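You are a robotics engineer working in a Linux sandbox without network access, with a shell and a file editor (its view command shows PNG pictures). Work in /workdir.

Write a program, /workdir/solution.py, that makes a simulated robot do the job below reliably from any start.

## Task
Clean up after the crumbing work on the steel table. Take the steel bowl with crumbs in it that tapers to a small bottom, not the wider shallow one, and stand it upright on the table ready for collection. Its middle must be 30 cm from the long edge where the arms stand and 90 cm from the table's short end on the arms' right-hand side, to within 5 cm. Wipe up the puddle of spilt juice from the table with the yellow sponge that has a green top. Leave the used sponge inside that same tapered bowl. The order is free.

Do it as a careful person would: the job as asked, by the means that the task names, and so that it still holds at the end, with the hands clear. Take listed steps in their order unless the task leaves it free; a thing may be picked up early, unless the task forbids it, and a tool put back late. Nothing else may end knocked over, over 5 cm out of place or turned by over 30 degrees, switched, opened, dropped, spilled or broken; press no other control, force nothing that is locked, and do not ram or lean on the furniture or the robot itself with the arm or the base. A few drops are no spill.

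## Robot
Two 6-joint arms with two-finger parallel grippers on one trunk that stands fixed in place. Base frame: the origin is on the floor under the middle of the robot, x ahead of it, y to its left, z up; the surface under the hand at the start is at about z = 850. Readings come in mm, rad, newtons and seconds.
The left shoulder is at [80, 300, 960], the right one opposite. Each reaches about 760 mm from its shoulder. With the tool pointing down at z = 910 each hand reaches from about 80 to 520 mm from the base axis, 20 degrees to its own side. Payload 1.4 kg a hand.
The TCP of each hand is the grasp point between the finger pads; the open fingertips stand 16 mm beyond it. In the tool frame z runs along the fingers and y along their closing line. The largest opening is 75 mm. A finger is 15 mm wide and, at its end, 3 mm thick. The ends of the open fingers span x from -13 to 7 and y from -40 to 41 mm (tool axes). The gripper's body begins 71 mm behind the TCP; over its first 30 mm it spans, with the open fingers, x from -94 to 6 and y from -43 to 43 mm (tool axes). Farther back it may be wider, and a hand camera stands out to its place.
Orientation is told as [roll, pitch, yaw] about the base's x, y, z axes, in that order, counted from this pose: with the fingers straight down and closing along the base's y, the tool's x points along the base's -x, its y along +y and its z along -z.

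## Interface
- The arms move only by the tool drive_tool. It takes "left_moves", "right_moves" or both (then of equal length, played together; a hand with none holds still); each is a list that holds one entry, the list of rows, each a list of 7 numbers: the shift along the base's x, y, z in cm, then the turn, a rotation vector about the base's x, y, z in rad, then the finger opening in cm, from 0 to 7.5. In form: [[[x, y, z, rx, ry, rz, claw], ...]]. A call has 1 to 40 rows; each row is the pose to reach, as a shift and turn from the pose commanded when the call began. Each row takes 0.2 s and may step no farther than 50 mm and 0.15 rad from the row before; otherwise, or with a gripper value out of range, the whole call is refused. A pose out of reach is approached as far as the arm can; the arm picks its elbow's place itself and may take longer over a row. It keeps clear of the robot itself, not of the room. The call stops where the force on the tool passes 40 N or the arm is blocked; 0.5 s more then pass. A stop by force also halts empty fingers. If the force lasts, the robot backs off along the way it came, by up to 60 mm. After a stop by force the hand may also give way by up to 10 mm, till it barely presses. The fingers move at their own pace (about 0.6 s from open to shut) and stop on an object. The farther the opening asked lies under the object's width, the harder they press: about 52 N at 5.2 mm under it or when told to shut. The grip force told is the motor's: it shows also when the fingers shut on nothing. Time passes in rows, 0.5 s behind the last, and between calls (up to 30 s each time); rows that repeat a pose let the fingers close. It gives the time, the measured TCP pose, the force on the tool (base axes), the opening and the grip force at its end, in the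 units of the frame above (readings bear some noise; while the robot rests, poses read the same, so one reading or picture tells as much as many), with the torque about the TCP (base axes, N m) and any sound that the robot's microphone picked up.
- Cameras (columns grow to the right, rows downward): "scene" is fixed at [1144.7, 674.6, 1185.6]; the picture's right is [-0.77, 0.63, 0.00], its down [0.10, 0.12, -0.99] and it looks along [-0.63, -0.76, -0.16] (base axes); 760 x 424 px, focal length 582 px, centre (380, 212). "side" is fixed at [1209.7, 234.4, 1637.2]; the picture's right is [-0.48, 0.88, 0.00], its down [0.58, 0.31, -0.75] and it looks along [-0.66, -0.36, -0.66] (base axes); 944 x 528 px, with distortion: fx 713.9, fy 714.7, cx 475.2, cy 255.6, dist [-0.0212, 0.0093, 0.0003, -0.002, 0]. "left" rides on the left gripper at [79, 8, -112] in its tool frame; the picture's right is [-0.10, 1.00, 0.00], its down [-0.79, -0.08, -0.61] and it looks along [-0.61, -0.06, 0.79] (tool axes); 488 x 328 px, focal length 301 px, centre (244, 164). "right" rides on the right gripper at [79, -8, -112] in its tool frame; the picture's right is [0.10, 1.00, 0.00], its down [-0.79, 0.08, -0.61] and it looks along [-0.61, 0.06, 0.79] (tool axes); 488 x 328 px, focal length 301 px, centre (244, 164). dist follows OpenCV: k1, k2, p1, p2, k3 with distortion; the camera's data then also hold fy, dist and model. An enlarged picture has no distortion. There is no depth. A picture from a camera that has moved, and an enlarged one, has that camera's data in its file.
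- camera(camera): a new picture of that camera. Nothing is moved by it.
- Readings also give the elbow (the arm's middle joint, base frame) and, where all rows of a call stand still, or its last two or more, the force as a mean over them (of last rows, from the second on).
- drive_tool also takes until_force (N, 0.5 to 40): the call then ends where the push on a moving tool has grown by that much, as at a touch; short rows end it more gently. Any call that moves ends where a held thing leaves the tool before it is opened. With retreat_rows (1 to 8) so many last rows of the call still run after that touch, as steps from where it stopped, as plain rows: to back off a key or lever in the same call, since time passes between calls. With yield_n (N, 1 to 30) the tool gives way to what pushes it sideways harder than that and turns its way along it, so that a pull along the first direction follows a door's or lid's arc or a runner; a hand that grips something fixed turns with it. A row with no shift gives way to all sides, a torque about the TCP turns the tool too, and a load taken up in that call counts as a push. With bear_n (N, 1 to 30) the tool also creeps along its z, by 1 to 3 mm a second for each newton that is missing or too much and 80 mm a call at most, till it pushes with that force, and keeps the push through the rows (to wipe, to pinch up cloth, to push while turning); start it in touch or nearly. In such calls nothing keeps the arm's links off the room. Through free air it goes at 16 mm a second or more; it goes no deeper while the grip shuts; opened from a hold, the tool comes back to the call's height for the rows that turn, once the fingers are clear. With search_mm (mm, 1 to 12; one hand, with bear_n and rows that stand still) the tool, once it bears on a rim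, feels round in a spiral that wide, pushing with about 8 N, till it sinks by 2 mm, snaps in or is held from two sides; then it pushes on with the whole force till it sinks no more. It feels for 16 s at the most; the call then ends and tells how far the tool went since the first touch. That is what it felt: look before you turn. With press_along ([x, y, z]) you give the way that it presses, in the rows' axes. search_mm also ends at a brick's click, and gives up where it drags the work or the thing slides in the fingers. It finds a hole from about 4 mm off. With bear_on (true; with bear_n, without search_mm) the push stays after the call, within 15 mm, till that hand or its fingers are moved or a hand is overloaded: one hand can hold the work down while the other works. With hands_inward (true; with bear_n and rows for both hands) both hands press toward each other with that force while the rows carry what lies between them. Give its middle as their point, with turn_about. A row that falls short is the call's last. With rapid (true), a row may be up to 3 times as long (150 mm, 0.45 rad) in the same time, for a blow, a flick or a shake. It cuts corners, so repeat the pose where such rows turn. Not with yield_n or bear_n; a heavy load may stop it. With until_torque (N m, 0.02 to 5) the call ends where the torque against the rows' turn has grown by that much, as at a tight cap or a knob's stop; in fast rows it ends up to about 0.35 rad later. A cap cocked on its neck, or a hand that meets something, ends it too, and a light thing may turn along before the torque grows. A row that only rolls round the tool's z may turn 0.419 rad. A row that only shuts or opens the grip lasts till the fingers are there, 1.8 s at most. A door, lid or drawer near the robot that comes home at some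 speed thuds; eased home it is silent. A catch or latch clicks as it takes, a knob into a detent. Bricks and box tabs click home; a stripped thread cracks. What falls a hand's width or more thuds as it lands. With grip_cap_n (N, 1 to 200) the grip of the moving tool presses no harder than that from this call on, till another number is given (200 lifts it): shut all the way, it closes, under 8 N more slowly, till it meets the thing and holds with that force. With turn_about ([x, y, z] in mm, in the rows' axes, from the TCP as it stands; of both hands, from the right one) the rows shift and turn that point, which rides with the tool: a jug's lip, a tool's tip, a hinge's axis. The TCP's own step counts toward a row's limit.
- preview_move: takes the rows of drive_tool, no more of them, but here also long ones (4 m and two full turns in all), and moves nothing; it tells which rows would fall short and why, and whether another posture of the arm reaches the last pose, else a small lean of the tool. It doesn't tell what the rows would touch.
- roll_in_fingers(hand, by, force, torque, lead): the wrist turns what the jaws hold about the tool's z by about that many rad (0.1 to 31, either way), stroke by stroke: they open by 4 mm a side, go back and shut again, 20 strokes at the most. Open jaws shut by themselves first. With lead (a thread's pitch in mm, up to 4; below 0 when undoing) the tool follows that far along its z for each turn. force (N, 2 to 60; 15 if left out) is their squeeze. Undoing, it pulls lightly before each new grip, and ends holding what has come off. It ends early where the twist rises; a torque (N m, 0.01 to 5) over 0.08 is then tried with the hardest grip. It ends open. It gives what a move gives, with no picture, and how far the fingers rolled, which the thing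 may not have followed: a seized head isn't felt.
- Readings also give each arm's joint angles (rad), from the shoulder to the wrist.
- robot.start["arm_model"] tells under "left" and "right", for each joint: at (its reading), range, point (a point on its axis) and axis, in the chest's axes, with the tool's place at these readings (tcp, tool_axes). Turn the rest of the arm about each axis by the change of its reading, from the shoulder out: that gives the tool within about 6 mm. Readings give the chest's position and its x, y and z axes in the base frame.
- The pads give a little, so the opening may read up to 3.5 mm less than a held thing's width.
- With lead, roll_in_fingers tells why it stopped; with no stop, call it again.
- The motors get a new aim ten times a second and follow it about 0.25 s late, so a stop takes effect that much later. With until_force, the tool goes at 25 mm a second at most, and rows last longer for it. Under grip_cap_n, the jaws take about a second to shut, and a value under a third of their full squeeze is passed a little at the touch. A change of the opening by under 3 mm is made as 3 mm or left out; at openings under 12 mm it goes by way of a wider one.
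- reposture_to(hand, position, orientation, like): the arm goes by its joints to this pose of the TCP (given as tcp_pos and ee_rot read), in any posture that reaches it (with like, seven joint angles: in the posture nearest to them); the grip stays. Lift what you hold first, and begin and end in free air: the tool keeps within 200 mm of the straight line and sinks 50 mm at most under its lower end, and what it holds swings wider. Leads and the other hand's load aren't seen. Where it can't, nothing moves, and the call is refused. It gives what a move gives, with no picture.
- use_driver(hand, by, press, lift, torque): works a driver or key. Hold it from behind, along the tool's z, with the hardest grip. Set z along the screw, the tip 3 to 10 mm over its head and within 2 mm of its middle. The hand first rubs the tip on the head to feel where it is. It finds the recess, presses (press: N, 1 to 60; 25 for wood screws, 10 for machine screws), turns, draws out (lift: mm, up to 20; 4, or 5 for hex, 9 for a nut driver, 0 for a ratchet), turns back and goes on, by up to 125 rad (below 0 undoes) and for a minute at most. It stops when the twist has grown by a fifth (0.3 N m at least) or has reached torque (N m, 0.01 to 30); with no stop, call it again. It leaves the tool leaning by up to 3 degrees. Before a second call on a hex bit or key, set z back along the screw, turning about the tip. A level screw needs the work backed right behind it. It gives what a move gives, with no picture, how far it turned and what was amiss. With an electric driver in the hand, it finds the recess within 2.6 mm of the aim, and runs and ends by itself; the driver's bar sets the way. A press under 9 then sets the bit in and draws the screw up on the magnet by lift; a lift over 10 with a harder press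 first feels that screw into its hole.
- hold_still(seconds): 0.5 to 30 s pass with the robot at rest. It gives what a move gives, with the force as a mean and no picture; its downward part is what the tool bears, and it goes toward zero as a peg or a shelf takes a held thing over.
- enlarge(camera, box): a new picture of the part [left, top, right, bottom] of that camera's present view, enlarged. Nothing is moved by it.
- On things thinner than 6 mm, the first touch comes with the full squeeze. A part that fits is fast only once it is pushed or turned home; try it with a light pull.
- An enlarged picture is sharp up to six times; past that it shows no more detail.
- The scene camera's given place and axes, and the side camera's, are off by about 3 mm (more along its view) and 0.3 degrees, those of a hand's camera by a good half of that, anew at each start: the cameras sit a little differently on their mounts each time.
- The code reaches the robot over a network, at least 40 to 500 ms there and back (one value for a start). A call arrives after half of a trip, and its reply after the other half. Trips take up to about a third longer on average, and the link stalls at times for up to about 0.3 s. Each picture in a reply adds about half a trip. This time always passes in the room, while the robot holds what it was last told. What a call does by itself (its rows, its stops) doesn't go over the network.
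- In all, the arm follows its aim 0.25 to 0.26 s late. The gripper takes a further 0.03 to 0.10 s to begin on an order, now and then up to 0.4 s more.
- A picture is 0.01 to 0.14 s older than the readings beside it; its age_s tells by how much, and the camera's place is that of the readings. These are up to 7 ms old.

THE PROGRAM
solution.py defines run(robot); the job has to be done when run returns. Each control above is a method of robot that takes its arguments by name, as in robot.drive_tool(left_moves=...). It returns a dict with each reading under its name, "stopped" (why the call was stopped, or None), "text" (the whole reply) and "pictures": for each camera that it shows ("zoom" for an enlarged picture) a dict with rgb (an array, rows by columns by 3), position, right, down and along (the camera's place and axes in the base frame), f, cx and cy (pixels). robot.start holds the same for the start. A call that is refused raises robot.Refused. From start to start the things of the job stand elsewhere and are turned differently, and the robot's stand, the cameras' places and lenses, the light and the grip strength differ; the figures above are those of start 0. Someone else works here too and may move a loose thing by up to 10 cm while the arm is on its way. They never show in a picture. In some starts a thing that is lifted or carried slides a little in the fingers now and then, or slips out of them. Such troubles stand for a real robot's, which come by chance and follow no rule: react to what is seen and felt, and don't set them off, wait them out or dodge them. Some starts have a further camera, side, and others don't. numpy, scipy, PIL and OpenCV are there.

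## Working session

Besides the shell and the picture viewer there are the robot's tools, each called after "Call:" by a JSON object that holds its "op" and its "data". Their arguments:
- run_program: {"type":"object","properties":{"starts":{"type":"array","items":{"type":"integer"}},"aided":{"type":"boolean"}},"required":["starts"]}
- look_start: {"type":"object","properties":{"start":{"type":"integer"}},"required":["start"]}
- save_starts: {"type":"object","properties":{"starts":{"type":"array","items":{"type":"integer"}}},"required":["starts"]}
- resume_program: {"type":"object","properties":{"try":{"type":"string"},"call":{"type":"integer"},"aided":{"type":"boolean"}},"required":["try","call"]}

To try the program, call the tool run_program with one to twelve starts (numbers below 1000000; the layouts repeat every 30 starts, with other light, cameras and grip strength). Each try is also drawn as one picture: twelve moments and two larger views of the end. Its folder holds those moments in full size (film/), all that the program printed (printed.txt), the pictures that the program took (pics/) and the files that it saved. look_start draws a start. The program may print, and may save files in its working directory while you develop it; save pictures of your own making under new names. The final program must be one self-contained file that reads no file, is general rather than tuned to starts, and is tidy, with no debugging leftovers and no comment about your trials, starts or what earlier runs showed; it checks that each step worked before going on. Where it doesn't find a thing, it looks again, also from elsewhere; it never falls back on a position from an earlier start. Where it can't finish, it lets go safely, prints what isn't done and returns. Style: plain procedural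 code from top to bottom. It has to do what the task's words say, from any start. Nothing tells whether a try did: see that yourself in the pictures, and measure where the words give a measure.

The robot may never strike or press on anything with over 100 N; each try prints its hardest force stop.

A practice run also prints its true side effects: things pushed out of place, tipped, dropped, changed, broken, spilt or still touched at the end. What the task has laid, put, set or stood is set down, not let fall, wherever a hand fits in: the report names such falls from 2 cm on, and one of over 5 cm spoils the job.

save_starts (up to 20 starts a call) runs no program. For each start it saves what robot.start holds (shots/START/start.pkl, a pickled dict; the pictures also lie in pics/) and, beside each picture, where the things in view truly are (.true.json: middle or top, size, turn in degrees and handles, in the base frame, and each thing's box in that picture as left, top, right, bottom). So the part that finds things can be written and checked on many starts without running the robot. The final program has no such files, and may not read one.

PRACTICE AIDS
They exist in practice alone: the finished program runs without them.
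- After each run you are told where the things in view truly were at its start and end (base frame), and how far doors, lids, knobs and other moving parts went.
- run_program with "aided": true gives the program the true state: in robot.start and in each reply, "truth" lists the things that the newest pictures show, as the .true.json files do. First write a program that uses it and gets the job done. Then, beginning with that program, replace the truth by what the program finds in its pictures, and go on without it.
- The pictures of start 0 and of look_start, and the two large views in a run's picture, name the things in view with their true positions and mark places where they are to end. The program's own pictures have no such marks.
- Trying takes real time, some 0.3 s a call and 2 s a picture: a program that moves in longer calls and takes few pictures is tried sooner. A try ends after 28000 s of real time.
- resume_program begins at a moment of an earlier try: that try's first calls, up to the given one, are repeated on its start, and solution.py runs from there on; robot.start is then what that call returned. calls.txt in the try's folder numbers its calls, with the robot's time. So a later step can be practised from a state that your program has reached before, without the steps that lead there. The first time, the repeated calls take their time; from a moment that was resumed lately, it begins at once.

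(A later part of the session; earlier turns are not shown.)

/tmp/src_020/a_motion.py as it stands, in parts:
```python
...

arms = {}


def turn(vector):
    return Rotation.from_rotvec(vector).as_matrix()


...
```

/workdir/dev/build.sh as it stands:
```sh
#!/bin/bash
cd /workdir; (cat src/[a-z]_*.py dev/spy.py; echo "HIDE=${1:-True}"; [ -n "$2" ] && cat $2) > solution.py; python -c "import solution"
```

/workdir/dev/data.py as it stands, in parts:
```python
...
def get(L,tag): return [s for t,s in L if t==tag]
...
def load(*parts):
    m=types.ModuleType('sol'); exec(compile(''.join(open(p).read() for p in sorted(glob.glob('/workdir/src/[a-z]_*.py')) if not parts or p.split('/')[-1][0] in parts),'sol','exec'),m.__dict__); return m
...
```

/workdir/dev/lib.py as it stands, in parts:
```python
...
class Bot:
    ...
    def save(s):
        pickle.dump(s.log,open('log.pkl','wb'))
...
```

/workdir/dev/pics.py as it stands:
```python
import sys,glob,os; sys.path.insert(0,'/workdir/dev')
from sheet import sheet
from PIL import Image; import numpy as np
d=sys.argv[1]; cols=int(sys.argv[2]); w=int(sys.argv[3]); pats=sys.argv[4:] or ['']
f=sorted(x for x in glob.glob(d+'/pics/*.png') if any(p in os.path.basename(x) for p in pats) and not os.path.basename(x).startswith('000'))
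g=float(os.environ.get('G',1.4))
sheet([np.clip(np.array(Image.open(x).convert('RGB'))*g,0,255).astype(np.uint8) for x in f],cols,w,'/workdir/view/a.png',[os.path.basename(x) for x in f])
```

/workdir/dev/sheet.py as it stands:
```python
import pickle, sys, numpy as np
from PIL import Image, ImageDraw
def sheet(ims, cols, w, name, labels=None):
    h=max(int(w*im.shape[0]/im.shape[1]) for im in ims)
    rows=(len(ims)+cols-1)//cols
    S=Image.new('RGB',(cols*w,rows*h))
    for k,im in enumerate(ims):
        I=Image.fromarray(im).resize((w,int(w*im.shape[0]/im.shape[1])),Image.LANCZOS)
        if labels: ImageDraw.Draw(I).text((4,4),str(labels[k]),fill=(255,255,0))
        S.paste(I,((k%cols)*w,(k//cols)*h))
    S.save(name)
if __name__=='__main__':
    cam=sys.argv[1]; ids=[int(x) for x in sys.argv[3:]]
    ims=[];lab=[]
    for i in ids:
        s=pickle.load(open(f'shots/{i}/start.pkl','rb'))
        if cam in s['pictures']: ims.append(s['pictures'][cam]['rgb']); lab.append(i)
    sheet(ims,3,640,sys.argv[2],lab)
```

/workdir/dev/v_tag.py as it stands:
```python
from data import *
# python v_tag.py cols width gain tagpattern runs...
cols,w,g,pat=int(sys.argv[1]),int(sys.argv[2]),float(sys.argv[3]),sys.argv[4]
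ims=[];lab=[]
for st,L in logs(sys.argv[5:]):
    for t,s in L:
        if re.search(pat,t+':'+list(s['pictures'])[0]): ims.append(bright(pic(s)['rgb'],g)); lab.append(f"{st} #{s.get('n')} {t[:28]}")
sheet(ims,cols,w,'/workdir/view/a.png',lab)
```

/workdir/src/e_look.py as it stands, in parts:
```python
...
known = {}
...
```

Call:
{"op": "run_program", "data": {"starts": [150,153,156,157,162,166,167,199], "aided": true}}

```text
start 150: the program ran to its end; ended at 198 s after 100 calls; force stops 0; side effects: none; picture: runs/021_start150/film.png
truly, at the start (base frame, mm): tapered steel bowl middle [721.0, -169.0, 880.0], turned -132.0 degrees; steel table top [980.0, 100.0, 850.0], turned -90.0 degrees; sponge middle [431.0, 92.0, 866.0]; wiping rag middle [450.0, -670.0, 855.0], its own corners [[415.0, -742.0, 852.0], [386.0, -724.0, 851.0], [381.0, -699.0, 860.0], [459.0, -747.0, 851.0]], 30% lying open; large shallow steel bowl middle [691.0, -580.0, 875.0], turned -90.0 degrees
truly, at the end (base frame, mm): tapered steel bowl middle [674.0, 143.0, 880.0], turned -114.0 degrees; steel table top [980.0, 100.0, 850.0], turned -90.0 degrees; sponge middle [681.0, 133.0, 869.0]; wiping rag middle [450.0, -670.0, 855.0], its own corners [[415.0, -742.0, 852.0], [386.0, -724.0, 851.0], [381.0, -699.0, 860.0], [459.0, -747.0, 851.0]], 30% lying open
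The job is done. cpu 24s stops 0

start 153: the program ran to its end; ended at 173 s after 98 calls; force stops 0; side effects: none; picture: runs/021_start153/film.png
truly, at the start (base frame, mm): tapered steel bowl middle [655.0, -176.0, 880.0], turned 102.0 degrees; steel table top [930.0, 100.0, 850.0], turned -90.0 degrees; sponge middle [405.0, 25.0, 866.0]; wiping rag middle [400.0, -670.0, 855.0], its own corners [[365.0, -742.0, 852.0], [336.0, -724.0, 851.0], [331.0, -699.0, 860.0], [409.0, -747.0, 851.0]], 30% lying open; large shallow steel bowl middle [641.0, -580.0, 875.0], turned -90.0 degrees
truly, at the end (base frame, mm): tapered steel bowl middle [630.0, 146.0, 880.0], turned 124.0 degrees; steel table top [930.0, 100.0, 850.0], turned -90.0 degrees; sponge middle [638.0, 147.0, 869.0]; wiping rag middle [400.0, -670.0, 855.0], its own corners [[365.0, -742.0, 852.0], [336.0, -724.0, 851.0], [331.0, -699.0, 860.0], [409.0, -747.0, 851.0]], 30% lying open; large shallow steel bowl middle [641.0, -580.0, 875.0], turned -90.0 degrees
The job is done. cpu 22s stops 0

start 156: the program ran to its end; ended at 168 s after 94 calls; force stops 0; side effects: none; picture: runs/021_start156/film.png
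truly, at the start (base frame, mm): tapered steel bowl middle [614.0, -169.0, 880.0], turned 23.0 degrees; steel table top [880.0, 100.0, 850.0], turned -90.0 degrees; sponge middle [348.0, 66.0, 866.0]; large shallow steel bowl middle [591.0, -580.0, 875.0], turned -90.0 degrees; wiping rag middle [350.0, -670.0, 855.0], its own corners [[315.0, -742.0, 852.0], [286.0, -724.0, 851.0], [281.0, -699.0, 860.0], [359.0, -747.0, 851.0]], 30% lying open
truly, at the end (base frame, mm): tapered steel bowl middle [589.0, 149.0, 880.0], turned 50.0 degrees; steel table top [880.0, 100.0, 850.0], turned -90.0 degrees; sponge middle [588.0, 148.0, 868.0]; wiping rag middle [350.0, -670.0, 855.0], its own corners [[315.0, -742.0, 852.0], [286.0, -724.0, 851.0], [281.0, -699.0, 860.0], [359.0, -747.0, 851.0]], 30% lying open; large shallow steel bowl middle [591.0, -580.0, 875.0], turned -90.0 degrees
The job is done. cpu 22s stops 0

start 157: the program ran to its end; ended at 185 s after 111 calls; force stops 0; side effects: none; picture: runs/021_start157/film.png
truly, at the start (base frame, mm): tapered steel bowl middle [629.0, -196.0, 880.0], turned -6.0 degrees; steel table top [880.0, 100.0, 850.0], turned -90.0 degrees; sponge middle [315.0, -92.0, 866.0]; large shallow steel bowl middle [591.0, -580.0, 875.0], turned -90.0 degrees; wiping rag middle [350.0, -670.0, 855.0], its own corners [[315.0, -742.0, 852.0], [286.0, -724.0, 851.0], [281.0, -699.0, 860.0], [359.0, -747.0, 851.0]], 30% lying open
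truly, at the end (base frame, mm): tapered steel bowl middle [577.0, 141.0, 880.0], turned 26.0 degrees; steel table top [880.0, 100.0, 850.0], turned -90.0 degrees; sponge middle [606.0, 132.0, 886.0]; wiping rag middle [350.0, -670.0, 855.0], its own corners [[315.0, -742.0, 852.0], [286.0, -724.0, 851.0], [281.0, -699.0, 860.0], [359.0, -747.0, 851.0]], 30% lying open; large shallow steel bowl middle [591.0, -580.0, 875.0], turned -90.0 degrees
The job is done. cpu 24s stops 0

start 162: the program ran to its end; ended at 201 s after 113 calls; force stops 0; side effects: none; picture: runs/021_start162/film.png
truly, at the start (base frame, mm): tapered steel bowl middle [664.0, -129.0, 880.0], turned 63.0 degrees; steel table top [930.0, 150.0, 850.0], turned -90.0 degrees; sponge middle [401.0, -48.0, 866.0]; wiping rag middle [400.0, -620.0, 855.0], its own corners [[365.0, -692.0, 852.0], [336.0, -674.0, 851.0], [331.0, -649.0, 860.0], [409.0, -697.0, 851.0]], 30% lying open; large shallow steel bowl middle [641.0, -530.0, 875.0], turned -90.0 degrees
truly, at the end (base frame, mm): tapered steel bowl middle [628.0, 209.0, 880.0], turned 85.0 degrees; steel table top [930.0, 150.0, 850.0], turned -90.0 degrees; sponge middle [635.0, 202.0, 869.0]; wiping rag middle [400.0, -620.0, 855.0], its own corners [[365.0, -692.0, 852.0], [336.0, -674.0, 851.0], [331.0, -649.0, 860.0], [409.0, -697.0, 851.0]], 30% lying open; large shallow steel bowl middle [641.0, -530.0, 875.0], turned -90.0 degrees
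The job is done. cpu 24s stops 0

start 166: the program ran to its end; ended at 234 s after 111 calls; force stops 0; side effects: none; picture: runs/021_start166/film.png
truly, at the start (base frame, mm): tapered steel bowl middle [671.0, -180.0, 880.0], turned -90.0 degrees; sponge middle [457.0, 121.0, 866.0]; wiping rag middle [400.0, -670.0, 855.0], its own corners [[365.0, -742.0, 852.0], [336.0, -724.0, 851.0], [331.0, -699.0, 860.0], [409.0, -747.0, 851.0]], 30% lying open; large shallow steel bowl middle [641.0, -580.0, 875.0], turned -90.0 degrees
truly, at the end (base frame, mm): tapered steel bowl middle [631.0, 136.0, 880.0], turned -66.0 degrees; steel table top [930.0, 100.0, 850.0], turned -90.0 degrees; sponge middle [633.0, 142.0, 868.0]; wiping rag middle [400.0, -670.0, 855.0], its own corners [[365.0, -742.0, 852.0], [336.0, -724.0, 851.0], [331.0, -699.0, 860.0], [409.0, -747.0, 851.0]], 30% lying open; large shallow steel bowl middle [641.0, -580.0, 875.0], turned -90.0 degrees
The job is done. cpu 23s stops 0

start 167: the program ran to its end; ended at 194 s after 97 calls; force stops 0; side effects: none; picture: runs/021_start167/film.png
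truly, at the start (base frame, mm): tapered steel bowl middle [613.0, -194.0, 880.0], turned -170.0 degrees; steel table top [880.0, 100.0, 850.0], turned -90.0 degrees; sponge middle [345.0, -94.0, 866.0]; large shallow steel bowl middle [591.0, -580.0, 875.0], turned -90.0 degrees; wiping rag middle [350.0, -670.0, 855.0], its own corners [[315.0, -742.0, 852.0], [286.0, -724.0, 851.0], [281.0, -699.0, 860.0], [359.0, -747.0, 851.0]], 30% lying open
truly, at the end (base frame, mm): tapered steel bowl middle [588.0, 142.0, 880.0], turned -143.0 degrees; steel table top [880.0, 100.0, 850.0], turned -90.0 degrees; sponge middle [595.0, 138.0, 869.0]; wiping rag middle [350.0, -670.0, 855.0], its own corners [[315.0, -742.0, 852.0], [286.0, -724.0, 851.0], [281.0, -699.0, 860.0], [359.0, -747.0, 851.0]], 30% lying open; large shallow steel bowl middle [591.0, -580.0, 875.0], turned -90.0 degrees
The job is done. cpu 24s stops 0

start 199: the program ran to its end; ended at 210 s after 96 calls; force stops 0; side effects: none; picture: runs/021_start199/film.png
truly, at the start (base frame, mm): tapered steel bowl middle [651.0, -230.0, 880.0], turned -30.0 degrees; steel table top [930.0, 50.0, 850.0], turned -90.0 degrees; sponge middle [404.0, -160.0, 866.0]; large shallow steel bowl middle [641.0, -630.0, 875.0], turned -90.0 degrees; wiping rag middle [400.0, -720.0, 855.0], its own corners [[365.0, -792.0, 852.0], [336.0, -774.0, 851.0], [331.0, -749.0, 860.0], [409.0, -797.0, 851.0]], 30% lying open
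truly, at the end (base frame, mm): tapered steel bowl middle [640.0, 80.0, 880.0], turned 3.0 degrees; steel table top [930.0, 50.0, 850.0], turned -90.0 degrees; sponge middle [638.0, 88.0, 869.0]; wiping rag middle [400.0, -720.0, 855.0], its own corners [[365.0, -792.0, 852.0], [336.0, -774.0, 851.0], [331.0, -749.0, 860.0], [409.0, -797.0, 851.0]], 30% lying open; large shallow steel bowl middle [641.0, -630.0, 875.0], turned -90.0 degrees
The job is done. cpu 23s stops 0
```

```bash
cd /workdir; python dev/odd.py 021; cat runs/021_start157/trace.txt | cut -c1-230; tail -32 runs/021_start157/moves.txt
```

```text
150 goal [ 3. -3.] final 9.0 match 0.41 fit [11, 4, 6, 6, 11] Fmax 14 []
153 goal [ 1. -0.] final 4.0 match 0.38 fit [2, 0, 1, 1, 2] Fmax 12 []
156 goal [ 2. -2.] final 9.0 match 0.45 fit [2, 2, 1, 3, 4] Fmax 13 []
157 goal [ 2. -2.] final 9.0 match 0.43 fit [2, 4, 2, 2, 9, 3] Fmax 13 []
162 goal [2. 3.] final 9.0 match 0.44 fit [4, 5, 3, 4, 9, 8] Fmax 16 []
166 goal [ 1. -6.] final 14.0 match 0.44 fit [5, 3, 2, 2, 3] Fmax 14 []
167 goal [-4. -2.] final 11.0 match 0.44 fit [4, 2, 5, 3, 4] Fmax 14 []
199 goal [ -2. -10.] final 22.0 match 0.39 fit [4, 2, 5, 3, 9] Fmax 11 []
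21 t24 measure_table None edge=282.41 goal=[582.1 147.9] true [580. 150.]
23 t24 locate_bowl True bowl=[ 636.7 -193.2] stowed=False true [ 629. -196.] tilt 0
24 t24 locate_shallow_bowl None shallow=[ 606.4 -570.6] true [ 591. -580.]
27 t34 locate_puddle None juice=1335pts@[477.5 -90.5]
29 t34 locate_sponge True sponge={middle=[322.9 -87.8] yaw=640.03 rest=0.00 error=[0.5 0.  0.1] match=0.95} true [315. -92. 866.]
29 t34 choose_spot right [ 612.4 -310. ] 
31 t40 watch_bowl [ 606.  -255.6] true [ 597. -260.] tilt 0
33 t42 watch_bowl [ 610.1 -253.5] true [ 597. -260.] tilt 0
34 t42 face_bowl right {middle=[ 598.1 -257.6] error=[-6.7  1.4  2.8] match=0.43 lean=48.00 watched=[ 610.1 -253.5]} bowl=[ 604.1 -255.6] stowed=False true [ 597. -260.] tilt 0
39 t51 bear_along right True miss [-0.2  0.5 -0.1] sag [ 0.  -1.  -0.5 -3.   0.2  0.3] w11.0
44 t57 watch_bowl [ 610.4 -304.3] true [ 605. -311.] tilt 0
45 t57 face_bowl right {middle=[ 606.5 -306.6] error=[-5.9  2.4  2.9] match=0.44 lean=48.00 watched=[ 610.4 -304.3]} bowl=[ 608.5 -305.4] stowed=False true [ 605. -311.] tilt 0
47 t64 wet_points right 1359pts@[476.2 -90.6] true [477. -98.]
47 t64 choose_spot right [ 608.5 -305.4] 
55 t74 sponge_between_fingers right True 
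56 t78 take_sponge right True sponge={middle=[309.2 -85.4] yaw=819.21 rest=0.00 error=[-1.7 -0.2  3.3] match=0.98} true [314. -91. 866.]
57 t78 watch_bowl [ 611.7 -306.7] true [ 605. -311.] tilt 0
57 t78 bowl_shift [0. 0. 0.] true [ 605. -311.] tilt 0
59 t84 set_sponge_at right True 
62 t107 wipe right True 
63 t107 watch_bowl [ 612.6 -306.3] true [ 605. -311.] tilt 0
63 t107 bowl_shift [0. 0. 0.] true [ 605. -311.] tilt 0
65 t112 watch_bowl [ 605.2 -307.4] true [ 605. -311.] tilt 0
65 t112 bowl_shift [0. 0. 0.] true [ 605. -311.] tilt 0
70 t122 wet_points right 0pts@0 true [477. -98.]
72 t127 watch_bowl [ 610.  -304.3] true [ 605. -311.] tilt 0
73 t127 face_bowl right {middle=[ 607.6 -311.8] error=[-6.   1.6  2.9] match=0.44 lean=48.00 watched=[ 610.  -304.3]} bowl=[ 608.8 -308.1] stowed=True true [ 605. -311.] tilt 0
75 t129 watch_bowl [ 609.7 -304.4] true [ 605. -311.] tilt 0
76 t129 face_bowl right {middle=[ 607.8 -311.5] error=[-6.5  1.7  3. ] match=0.45 lean=48.00 watched=[ 609.7 -304.4]} bowl=[ 608.7 -308. ] stowed=True true [ 605. -311.] tilt 0
86 t145 bear_along right True miss [1.8 0.  1.5] sag [ 0.  -1.2 -1.9 -5.7  0.7  0.4] w11.0
91 t152 watch_bowl [594.5 135.8] true [584. 134.] tilt 0
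93 t153 watch_bowl [594.7 135.6] true [584. 134.] tilt 0
94 t153 face_bowl right {middle=[591.7 138.7] error=[-5.   0.   3.3] match=0.43 lean=48.00 watched=[594.7 135.6]} bowl=[593.2 137.2] stowed=True true [584. 134.] tilt 0
100 t163 bear_along right True miss [ 1.1  0.8 -0.7] sag [ 0.  -1.4 -0.7 -3.5  0.2  0.4] w10.6
106 t177 watch_bowl [589.9 141.3] true [577. 141.] tilt 0
108 t179 watch_bowl [589.4 141.9] true [577. 141.] tilt 0
109 t179 face_bowl left {middle=[579.3 138.6] error=[-2.4 -2.3  2.3] match=0.49 lean=48.00 watched=[589.4 141.9]} bowl=[584.4 140.3] stowed=True true [577. 141.] tilt 0
111 t185 watch_bowl [584.5 144.6] true [577. 141.] tilt 0
111 t185 bowl_shift [0. 0. 0.] true [577. 141.] tilt 0
The job is done.
68 t119.1 move<let_go<wipe_and_stow right [ 603.4 -311.1  953.2] rot[ -4.1 -34.7   1.7] F[-1.8  0.4 -2. ] w74.4 g0.0
69 t122.2 move<travel<look_over right [ 367.5 -146.5  999.2] rot[  0.  -19.7  26.6] F[5.4 0.7 1.4] w74.4 g0.1
71 t127.3 move<travel<face_bowl right [ 457.9 -295.2  956.1] rot[ 47.7   0.  -90.8] F[-0.2  0.5  3.1] w49.4 g0.1
74 t129.3 move<travel<face_bowl right [ 457.8 -295.5  956.7] rot[ 47.7   0.  -90.9] F[-0.1  1.  -2.4] w49.4 g0.1
77 t132.9 move<carry_bowl<bring_bowl right [ 519.2 -302.4  907.2] rot[ 50.9  -1.7 -91.4] F[-6.1 -0.4  1.5] w49.4 g0.1
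78 t134.4 set_claw<carry_bowl<bring_bowl right [ 517.8 -302.8  903.6] rot[ 50.1  -1.7 -91.7] F[-3.6  0.1  0.1] w11.0 g60.1
79 t135.6 move<bear_along<carry_bowl right [ 509.1 -302.   906.4] rot[ 46.9  -1.5 -91.4] F[ 0.2  0.3 -6.4] w11.0 g60.3
80 t136.5 move<bear_along<carry_bowl right [ 509.1 -300.7  907.4] rot[ 47.   -1.5 -91.3] F[ 2.6 -1.2 -7.1] w11.0 g59.8
81 t137.4 move<bear_along<carry_bowl right [ 514.8 -301.5  920.5] rot[ 49.7  -1.6 -91.4] F[ 3.1 -0.6 -5.8] w11.0 g60.2
82 t139.2 move<bear_along<carry_bowl right [ 507.8 -207.1  915.9] rot[ 49.5  -1.6 -79.7] F[-1.4 -0.5 -6. ] w11.0 g60.0
83 t140.2 move<bear_along<carry_bowl right [ 512.7 -206.8  923.4] rot[ 50.5  -2.  -79. ] F[-0.4  0.5 -7.5] w11.0 g60.3
84 t141.9 move<bear_along<carry_bowl right [ 510.6 -110.9  929.4] rot[ 51.4  -1.8 -68.7] F[-4.8 -1.1 -3.9] w11.0 g60.4
85 t143.6 move<bear_along<carry_bowl right [507.5  -8.7 927.9] rot[ 51.3  -0.9 -57.8] F[-6.  -3.4 -3.1] w11.0 g59.8
86 t145.4 move<bear_along<carry_bowl right [510.3  93.8 927. ] rot[ 51.6  -1.4 -50. ] F[-5.6 -6.  -1.6] w11.0 g60.3
87 t147.1 move<carry_bowl<bring_bowl right [506.2  92.  906.4] rot[ 50.   -1.6 -49.6] F[1.4 0.5 3.8] w11.0 g60.3
88 t148.5 set_claw<carry_bowl<bring_bowl right [507.6  92.8 907.5] rot[ 50.7  -1.8 -49.4] F[0.2 0.3 2.3] w50.2 g0.0
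89 t150.6 move<carry_bowl<bring_bowl right [454.8  48.1 962.6] rot[ 50.6  -1.7 -49.5] F[ 2.3  2.8 -1.1] w50.2 g0.1
90 t151.6 move<travel<face_bowl right [452.7  55.6 958.3] rot[ 48.2  -0.1 -48.9] F[-3.2 -2.6 -1.5] w50.2 g0.0
92 t153.3 move<travel<face_bowl right [471.2  47.6 957.3] rot[ 48.    0.  -50.8] F[-5.4 -2.3 -1. ] w50.2 g0.1
95 t157.1 move<carry_bowl<bring_bowl right [518.7  93.3 906.5] rot[ 50.8  -2.2 -50.4] F[-3.4 -3.8  0.5] w50.2 g0.1
96 t158.6 set_claw<carry_bowl<bring_bowl right [516.3  91.  899.6] rot[ 48.8  -2.4 -50.4] F[-4.3 -3.5 -0.8] w10.6 g59.4
97 t159.8 move<bear_along<carry_bowl right [512.8  88.5 902. ] rot[ 47.1  -2.2 -50.4] F[-0.4 -0.8 -3.1] w10.6 g59.9
98 t160.9 move<bear_along<carry_bowl right [513.9  90.3 910.4] rot[ 47.8  -2.  -50.6] F[ 2.1  0.7 -4.5] w10.6 g59.7
99 t161.8 move<bear_along<carry_bowl right [519.8  93.3 925.4] rot[ 50.4  -2.3 -50.6] F[ 4.6  2.9 -5.4] w10.6 g59.7
100 t162.8 move<bear_along<carry_bowl right [510.  104.7 923.3] rot[ 50.8  -2.2 -49.5] F[ 3.   0.7 -3.6] w10.6 g59.7
101 t164.5 move<carry_bowl<bring_bowl right [503.1 100.1 899.7] rot[ 48.5  -2.2 -49. ] F[-0.3  0.1  1.8] w10.6 g59.9
102 t165.9 set_claw<carry_bowl<bring_bowl right [506.1 101.9 903.4] rot[ 49.8  -2.3 -49.1] F[-2.  -2.2  1.3] w50.4 g0.0
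103 t167.8 move<carry_bowl<bring_bowl right [453.6  59.2 958.9] rot[ 49.6  -2.3 -49.2] F[ 4.3  4.2 -0.7] w50.4 g0.0
104 t172.6 move<travel<park right [ 279.4 -418.8  993.8] rot[0.4 0.4 0. ] F[-4.1  3.2 -2.3] w50.4 g0.0
105 t176.9 move<travel<face_bowl left [419.7 187.7 956.9] rot[-47.7   0.1  74.3] F[-0.6  1.   1.2] w49.9 g0.0
107 t178.6 move<travel<face_bowl left [442.  175.2 955.6] rot[-47.7   0.1  73.5] F[-4.6  2.1 -1.7] w49.9 g0.0
110 t184.7 move<travel<park left [278.2 418.8 993.7] rot[0.  0.5 0. ] F[-2.5 -1.3 -1.1] w49.9 g0.1
```

View /workdir/runs/021_start157/film.png

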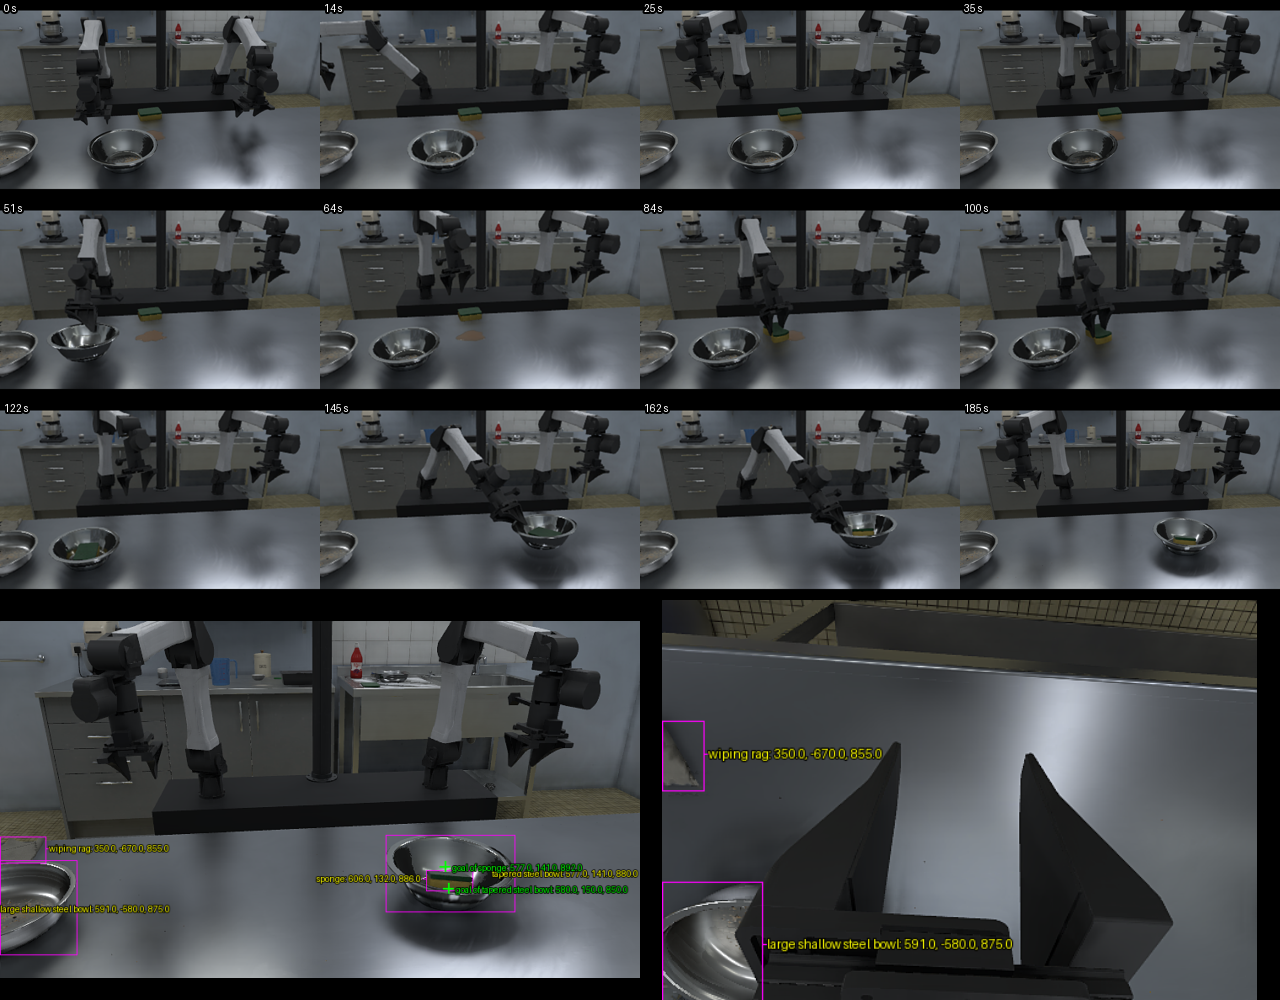

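```bash
cd /workdir/dev; python v_tag.py 3 480 1.3 'face_bowl' 021_start157 2>&1 | tail -3; python - <<'E'
import pickle
L=pickle.load(open('/workdir/runs/021_start157/log.pkl','rb'))
for t,s in L:
    tr={x['name'].split()[0]:x for x in s.get('truth',[])}
    if 'sponge' in tr: print(s.get('n'),t,{k:v for k,v in tr['sponge'].items() if k in('centre','tilt','yaw','turn')},tr['tapered']['centre'])
E
```

```text
  File "/workdir/dev/sheet.py", line 4, in sheet
    h=max(int(w*im.shape[0]/im.shape[1]) for im in ims)
ValueError: max() iterable argument is empty
None start {'centre': [315.0, -92.0, 866.0]} [629.0, -196.0, 880.0]
7 measure_table<clean_up {'centre': [315.0, -92.0, 866.0]} [629.0, -196.0, 880.0]
8 measure_table<clean_up {'centre': [315.0, -92.0, 866.0]} [629.0, -196.0, 880.0]
9 measure_table<clean_up {'centre': [315.0, -92.0, 866.0]} [629.0, -196.0, 880.0]
10 measure_table<clean_up {'centre': [315.0, -92.0, 866.0]} [629.0, -196.0, 880.0]
12 measure_table<clean_up {'centre': [315.0, -92.0, 866.0]} [629.0, -196.0, 880.0]
14 measure_table<clean_up {'centre': [315.0, -92.0, 866.0]} [629.0, -196.0, 880.0]
16 measure_table<clean_up {'centre': [315.0, -92.0, 866.0]} [629.0, -196.0, 880.0]
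18 measure_table<clean_up {'centre': [315.0, -92.0, 866.0]} [629.0, -196.0, 880.0]
20 measure_table<clean_up {'centre': [315.0, -92.0, 866.0]} [629.0, -196.0, 880.0]
22 search_views<locate_bowl<clean_up {'centre': [315.0, -92.0, 866.0]} [629.0, -196.0, 880.0]
23 locate_bowl<clean_up {'centre': [315.0, -92.0, 866.0]} [629.0, -196.0, 880.0]
24 search_views<locate_shallow_bowl<clean_up {'centre': [315.0, -92.0, 866.0]} [629.0, -196.0, 880.0]
25 search_views<locate_puddle<clean_up {'centre': [315.0, -92.0, 866.0]} [629.0, -196.0, 880.0]
27 look_over<locate_puddle<clean_up {'centre': [315.0, -92.0, 866.0]} [629.0, -196.0, 880.0]
28 search_views<locate_sponge<clean_up {'centre': [315.0, -92.0, 866.0]} [629.0, -196.0, 880.0]
29 locate_sponge<clean_up {'centre': [315.0, -92.0, 866.0]} [629.0, -196.0, 880.0]
31 watch_bowl<face_bowl<bring_bowl {'centre': [315.0, -92.0, 866.0]} [597.0, -260.0, 880.0]
33 watch_bowl<face_bowl<bring_bowl {'centre': [315.0, -92.0, 866.0]} [597.0, -260.0, 880.0]
34 face_bowl<bring_bowl<wipe_and_stow {'centre': [315.0, -92.0, 866.0]} [597.0, -260.0, 880.0]
44 watch_bowl<face_bowl<bring_bowl {'centre': [315.0, -92.0, 866.0]} [605.0, -311.0, 880.0]
45 face_bowl<bring_bowl<wipe_and_stow {'centre': [315.0, -92.0, 866.0]} [605.0, -311.0, 880.0]
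47 look_over<wet_points<wipe_and_stow {'centre': [315.0, -92.0, 866.0]} [605.0, -311.0, 880.0]
49 take_sponge<wipe_and_stow<clean_up {'centre': [315.0, -92.0, 866.0]} [605.0, -311.0, 880.0]
51 take_sponge<wipe_and_stow<clean_up {'centre': [315.0, -92.0, 866.0]} [605.0, -311.0, 880.0]
53 take_sponge<wipe_and_stow<clean_up {'centre': [315.0, -92.0, 866.0]} [605.0, -311.0, 880.0]
55 sponge_between_fingers<take_sponge<wipe_and_stow {'centre': [315.0, -92.0, 866.0]} [605.0, -311.0, 880.0]
57 watch_bowl<bowl_shift<wipe_and_stow {'centre': [314.0, -91.0, 866.0]} [605.0, -311.0, 880.0]
63 watch_bowl<bowl_shift<stow_sponge {'centre': [450.0, -81.0, 866.0]} [605.0, -311.0, 880.0]
65 watch_bowl<bowl_shift<stow_sponge {'centre': [606.0, -309.0, 945.0]} [605.0, -311.0, 880.0]
70 look_over<wet_points<wipe_and_stow {'centre': [607.0, -310.0, 868.0]} [605.0, -311.0, 880.0]
72 watch_bowl<face_bowl<wipe_and_stow {'centre': [607.0, -310.0, 868.0]} [605.0, -311.0, 880.0]
73 face_bowl<wipe_and_stow<clean_up {'centre': [607.0, -310.0, 868.0]} [605.0, -311.0, 880.0]
75 watch_bowl<face_bowl<bring_bowl {'centre': [607.0, -310.0, 868.0]} [605.0, -311.0, 880.0]
76 face_bowl<bring_bowl<stand_bowl {'centre': [607.0, -310.0, 868.0]} [605.0, -311.0, 880.0]
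91 watch_bowl<face_bowl<bring_bowl {'centre': [611.0, 141.0, 883.0]} [584.0, 134.0, 880.0]
93 watch_bowl<face_bowl<bring_bowl {'centre': [611.0, 141.0, 883.0]} [584.0, 134.0, 880.0]
94 face_bowl<bring_bowl<stand_bowl {'centre': [611.0, 141.0, 883.0]} [584.0, 134.0, 880.0]
106 watch_bowl<face_bowl<bring_bowl {'centre': [606.0, 132.0, 886.0]} [577.0, 141.0, 880.0]
108 watch_bowl<face_bowl<bring_bowl {'centre': [606.0, 132.0, 886.0]} [577.0, 141.0, 880.0]
109 face_bowl<bring_bowl<stand_bowl {'centre': [606.0, 132.0, 886.0]} [577.0, 141.0, 880.0]
111 watch_bowl<bowl_shift<stand_bowl {'centre': [606.0, 132.0, 886.0]} [577.0, 141.0, 880.0]
```

View /workdir/view/a.png

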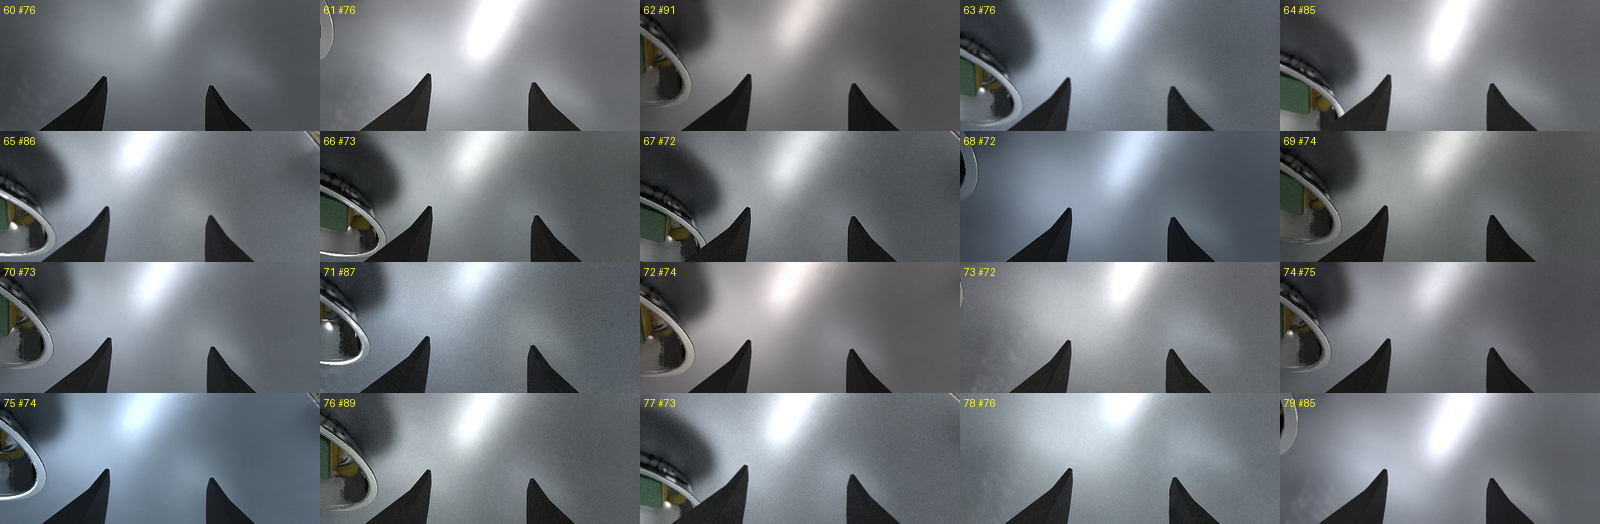

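```bash
cd /workdir/dev; cat v_tag.py; ls ../runs/021_start157/pics | grep png | tail -20
```

```text
from data import *
# python v_tag.py cols width gain tagpattern runs...
cols,w,g,pat=int(sys.argv[1]),int(sys.argv[2]),float(sys.argv[3]),sys.argv[4]
ims=[];lab=[]
for st,L in logs(sys.argv[5:]):
    for t,s in L:
        if re.search(pat,t+':'+list(s['pictures'])[0]): ims.append(bright(pic(s)['rgb'],g)); lab.append(f"{st} #{s.get('n')} {t[:28]}")
sheet(ims,cols,w,'/workdir/view/a.png',lab)
055_right.png
057_right.png
060_right.png
062_right.png
064_right.png
067_zoom.png
077_zoom.png
079_zoom.png
086_right.png
088_zoom.png
089_right.png
092_zoom.png
093_right.png
110_zoom.png
113_zoom.png
114_right.png
128_zoom.png
130_zoom.png
131_left.png
134_zoom.png
```

```bash
cd /workdir; G=1.5 python dev/pics.py runs/021_start157 3 520 092 093 113 114 130 131
```

```text
(no output)
```

View /workdir/view/a.png

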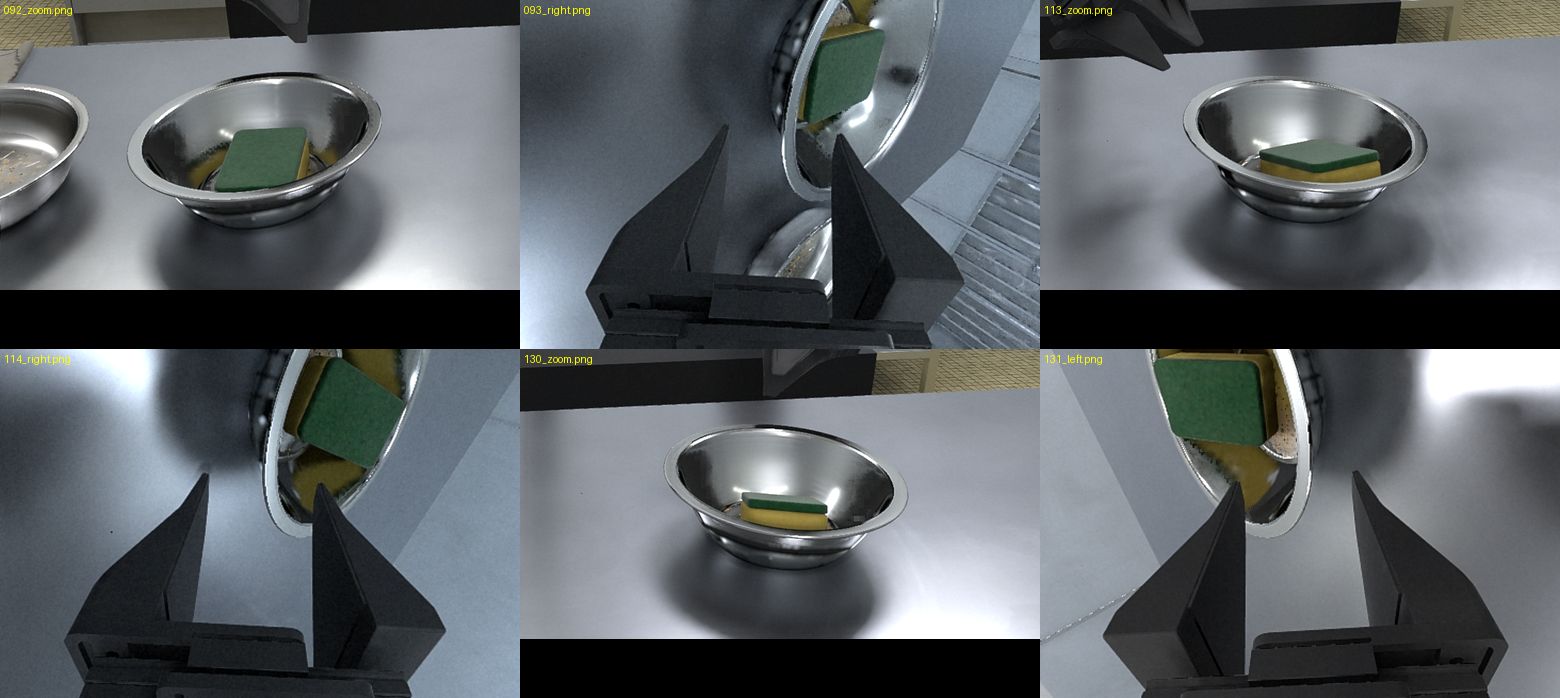

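```bash
cd /workdir; ls runs/021_start157/film; python - <<'E'
from PIL import Image
import glob
fs=sorted(glob.glob('/workdir/runs/021_start157/film/*.png'))
print(fs, Image.open(fs[0]).size)
E
sed -n 75,120p runs/021_start157/calls.txt | cut -c1-150
```

```text
00_0s.png
01_14s.png
02_25s.png
03_35s.png
04_51s.png
05_64s.png
06_84s.png
07_100s.png
08_122s.png
09_145s.png
10_162s.png
11_185s.png
['/workdir/runs/021_start157/film/00_0s.png', '/workdir/runs/021_start157/film/01_14s.png', '/workdir/runs/021_start157/film/02_25s.png', '/workdir/runs/021_start157/film/03_35s.png', '/workdir/runs/021_start157/film/04_51s.png', '/workdir/runs/021_start157/film/05_64s.png', '/workdir/runs/021_start157/film/06_84s.png', '/workdir/runs/021_start157/film/07_100s.png', '/workdir/runs/021_start157/film/08_122s.png', '/workdir/runs/021_start157/film/09_145s.png', '/workdir/runs/021_start157/film/10_162s.png', '/workdir/runs/021_start157/film/11_185s.png'] (640, 400)
75 129.4 s enlarge
76 130.0 s camera
77 132.9 s drive_tool
78 134.4 s drive_tool
79 135.6 s drive_tool
80 136.5 s drive_tool
81 137.4 s drive_tool
82 139.2 s drive_tool
83 140.2 s drive_tool
84 141.9 s drive_tool
85 143.6 s drive_tool
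86 145.4 s drive_tool
87 147.1 s drive_tool
88 148.5 s drive_tool
89 150.6 s drive_tool
90 151.6 s drive_tool
91 151.6 s enlarge
92 153.3 s drive_tool
93 153.3 s enlarge
94 154.2 s camera
95 157.1 s drive_tool
96 158.6 s drive_tool
97 159.8 s drive_tool
98 160.9 s drive_tool
99 161.8 s drive_tool
100 162.8 s drive_tool
101 164.5 s drive_tool
102 165.9 s drive_tool
103 167.8 s drive_tool
104 172.6 s drive_tool
105 176.9 s drive_tool
106 177.0 s enlarge
107 178.6 s drive_tool
108 178.7 s enlarge
109 179.4 s camera
110 184.7 s drive_tool
111 184.7 s enlarge
```

```bash
cd /workdir; python - <<'E'
from PIL import Image, ImageEnhance
o=Image.new('RGB',(1600,640))
for k,f in enumerate(['09_145s','10_162s']):
    im=Image.open(f'/workdir/runs/021_start157/film/{f}.png').convert('RGB').crop((340,160,540,320)).resize((800,640),Image.LANCZOS)
    o.paste(ImageEnhance.Brightness(im).enhance(1.7),(800*k,0))
o.save('view/a.png')
import pickle,glob,numpy as np
for d in sorted(glob.glob('/workdir/runs/0[12]*_start*')):
    try: L=pickle.load(open(d+'/log.pkl','rb'))
    except Exception: continue
    tr={x['name'].split()[0]:x for x in L[-1][1].get('truth',[])}
    if 'sponge' in tr and 'tapered' in tr:
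        r=np.array(tr['sponge']['centre'])-tr['tapered']['centre']
        print(d.split('/')[-1].replace('_start','/'),int(np.hypot(*r[:2])),int(r[2]+880),end=' | ')
E
```

```text
010/10 7 868 | 010/11 8 868 | 010/4 7 868 | 010/5 7 868 | 010/6 4 868 | 010/7 9 868 | 010/8 12 869 | 010/9 8 869 | 011/12 10 868 | 011/13 7 868 | 011/14 5 868 | 011/15 7 868 | 011/16 9 868 | 011/17 3 868 | 011/18 9 868 | 011/19 24 900 | 012/0 8 868 | 012/11 7 868 | 012/19 3 868 | 012/4 14 874 | 013/30 5 868 | 013/38 6 868 | 013/49 9 868 | 014/31 14 885 | 014/33 10 870 | 014/34 7 885 | 014/36 3 885 | 014/43 6 885 | 014/45 11 869 | 015/0 390 866 | 015/19 256 866 | 015/32 316 866 | 015/35 348 866 | 015/37 330 866 | 015/39 334 866 | 015/40 286 866 | 015/41 347 866 | 015/42 275 866 | 015/44 377 866 | 015/45 357 866 | 015/48 426 866 | 016/32 5 868 | 016/35 8 868 | 016/40 5 868 | 016/42 8 869 | 016/46 5 868 | 016/47 8 869 | 017/60 6 868 | 017/61 7 868 | 017/62 7 868 | 017/63 7 868 | 017/64 7 869 | 017/65 8 868 | 017/66 8 869 | 017/67 7 868 | 017/68 3 868 | 017/69 10 868 | 018/70 7 868 | 018/71 9 868 | 018/72 1 868 | 018/73 1 868 | 018/74 7 869 | 018/75 3 868 | 018/76 8 869 | 018/77 8 869 | 018/78 2 868 | 018/79 8 868 | 019/101 10 869 | 019/106 7 869 | 019/109 6 868 | 019/139 4 868 | 019/90 10 868 | 019/91 7 868 | 019/94 8 868 | 019/98 5 868 | 020/120 12 869 | 020/121 5 868 | 020/124 7 868 | 020/125 8 869 | 020/131 8 869 | 020/132 8 869 | 020/138 14 870 | 020/169 5 868 | 021/150 12 869 | 021/153 8 869 | 021/156 1 868 | 021/157 30 886 | 021/162 9 869 | 021/166 6 868 | 021/167 8 869 | 021/199 8 869 | 
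```

View /workdir/view/a.png

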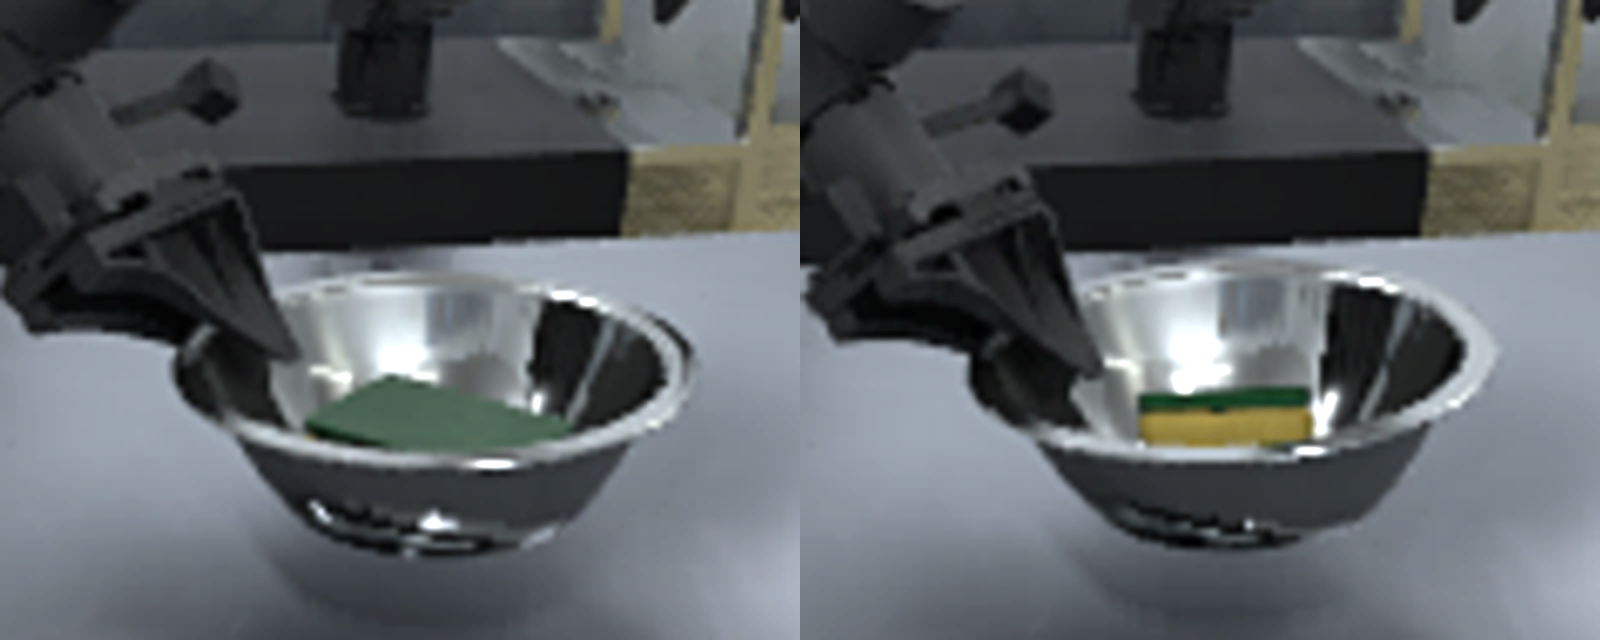

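```bash
cd /workdir; cat > dev/again.py <<'E'
_lp,_mt=locate_puddle,measure_table
_N={'p':0,'m':0}
def locate_puddle(robot):
    _N['p']+=1
    if _N['p']>1: _lp(robot)
def measure_table(robot):
    _N['m']+=1
    _mt(robot)
    if _N['m']==1: print('goal dropped',known.pop('goal'))
E
python - <<'E'
s=open('/workdir/src/a_motion.py').read()
if not s.startswith('"""'):
    s='''"""Wipe up the juice with the sponge, leave the sponge in the tapered bowl and stand that bowl in its place.

Lengths are in mm and angles in rad, in the robot's base frame. A pose is a position and the tool's axes as columns.
"""
'''+s
    s=s.replace('''arms = {}


def turn(vector)''','''arms = {}


# Moving the arms

def turn(vector)''')
    open('/workdir/src/a_motion.py','w').write(s)
E
dev/build.sh False dev/again.py
```

```text
(no output)
```

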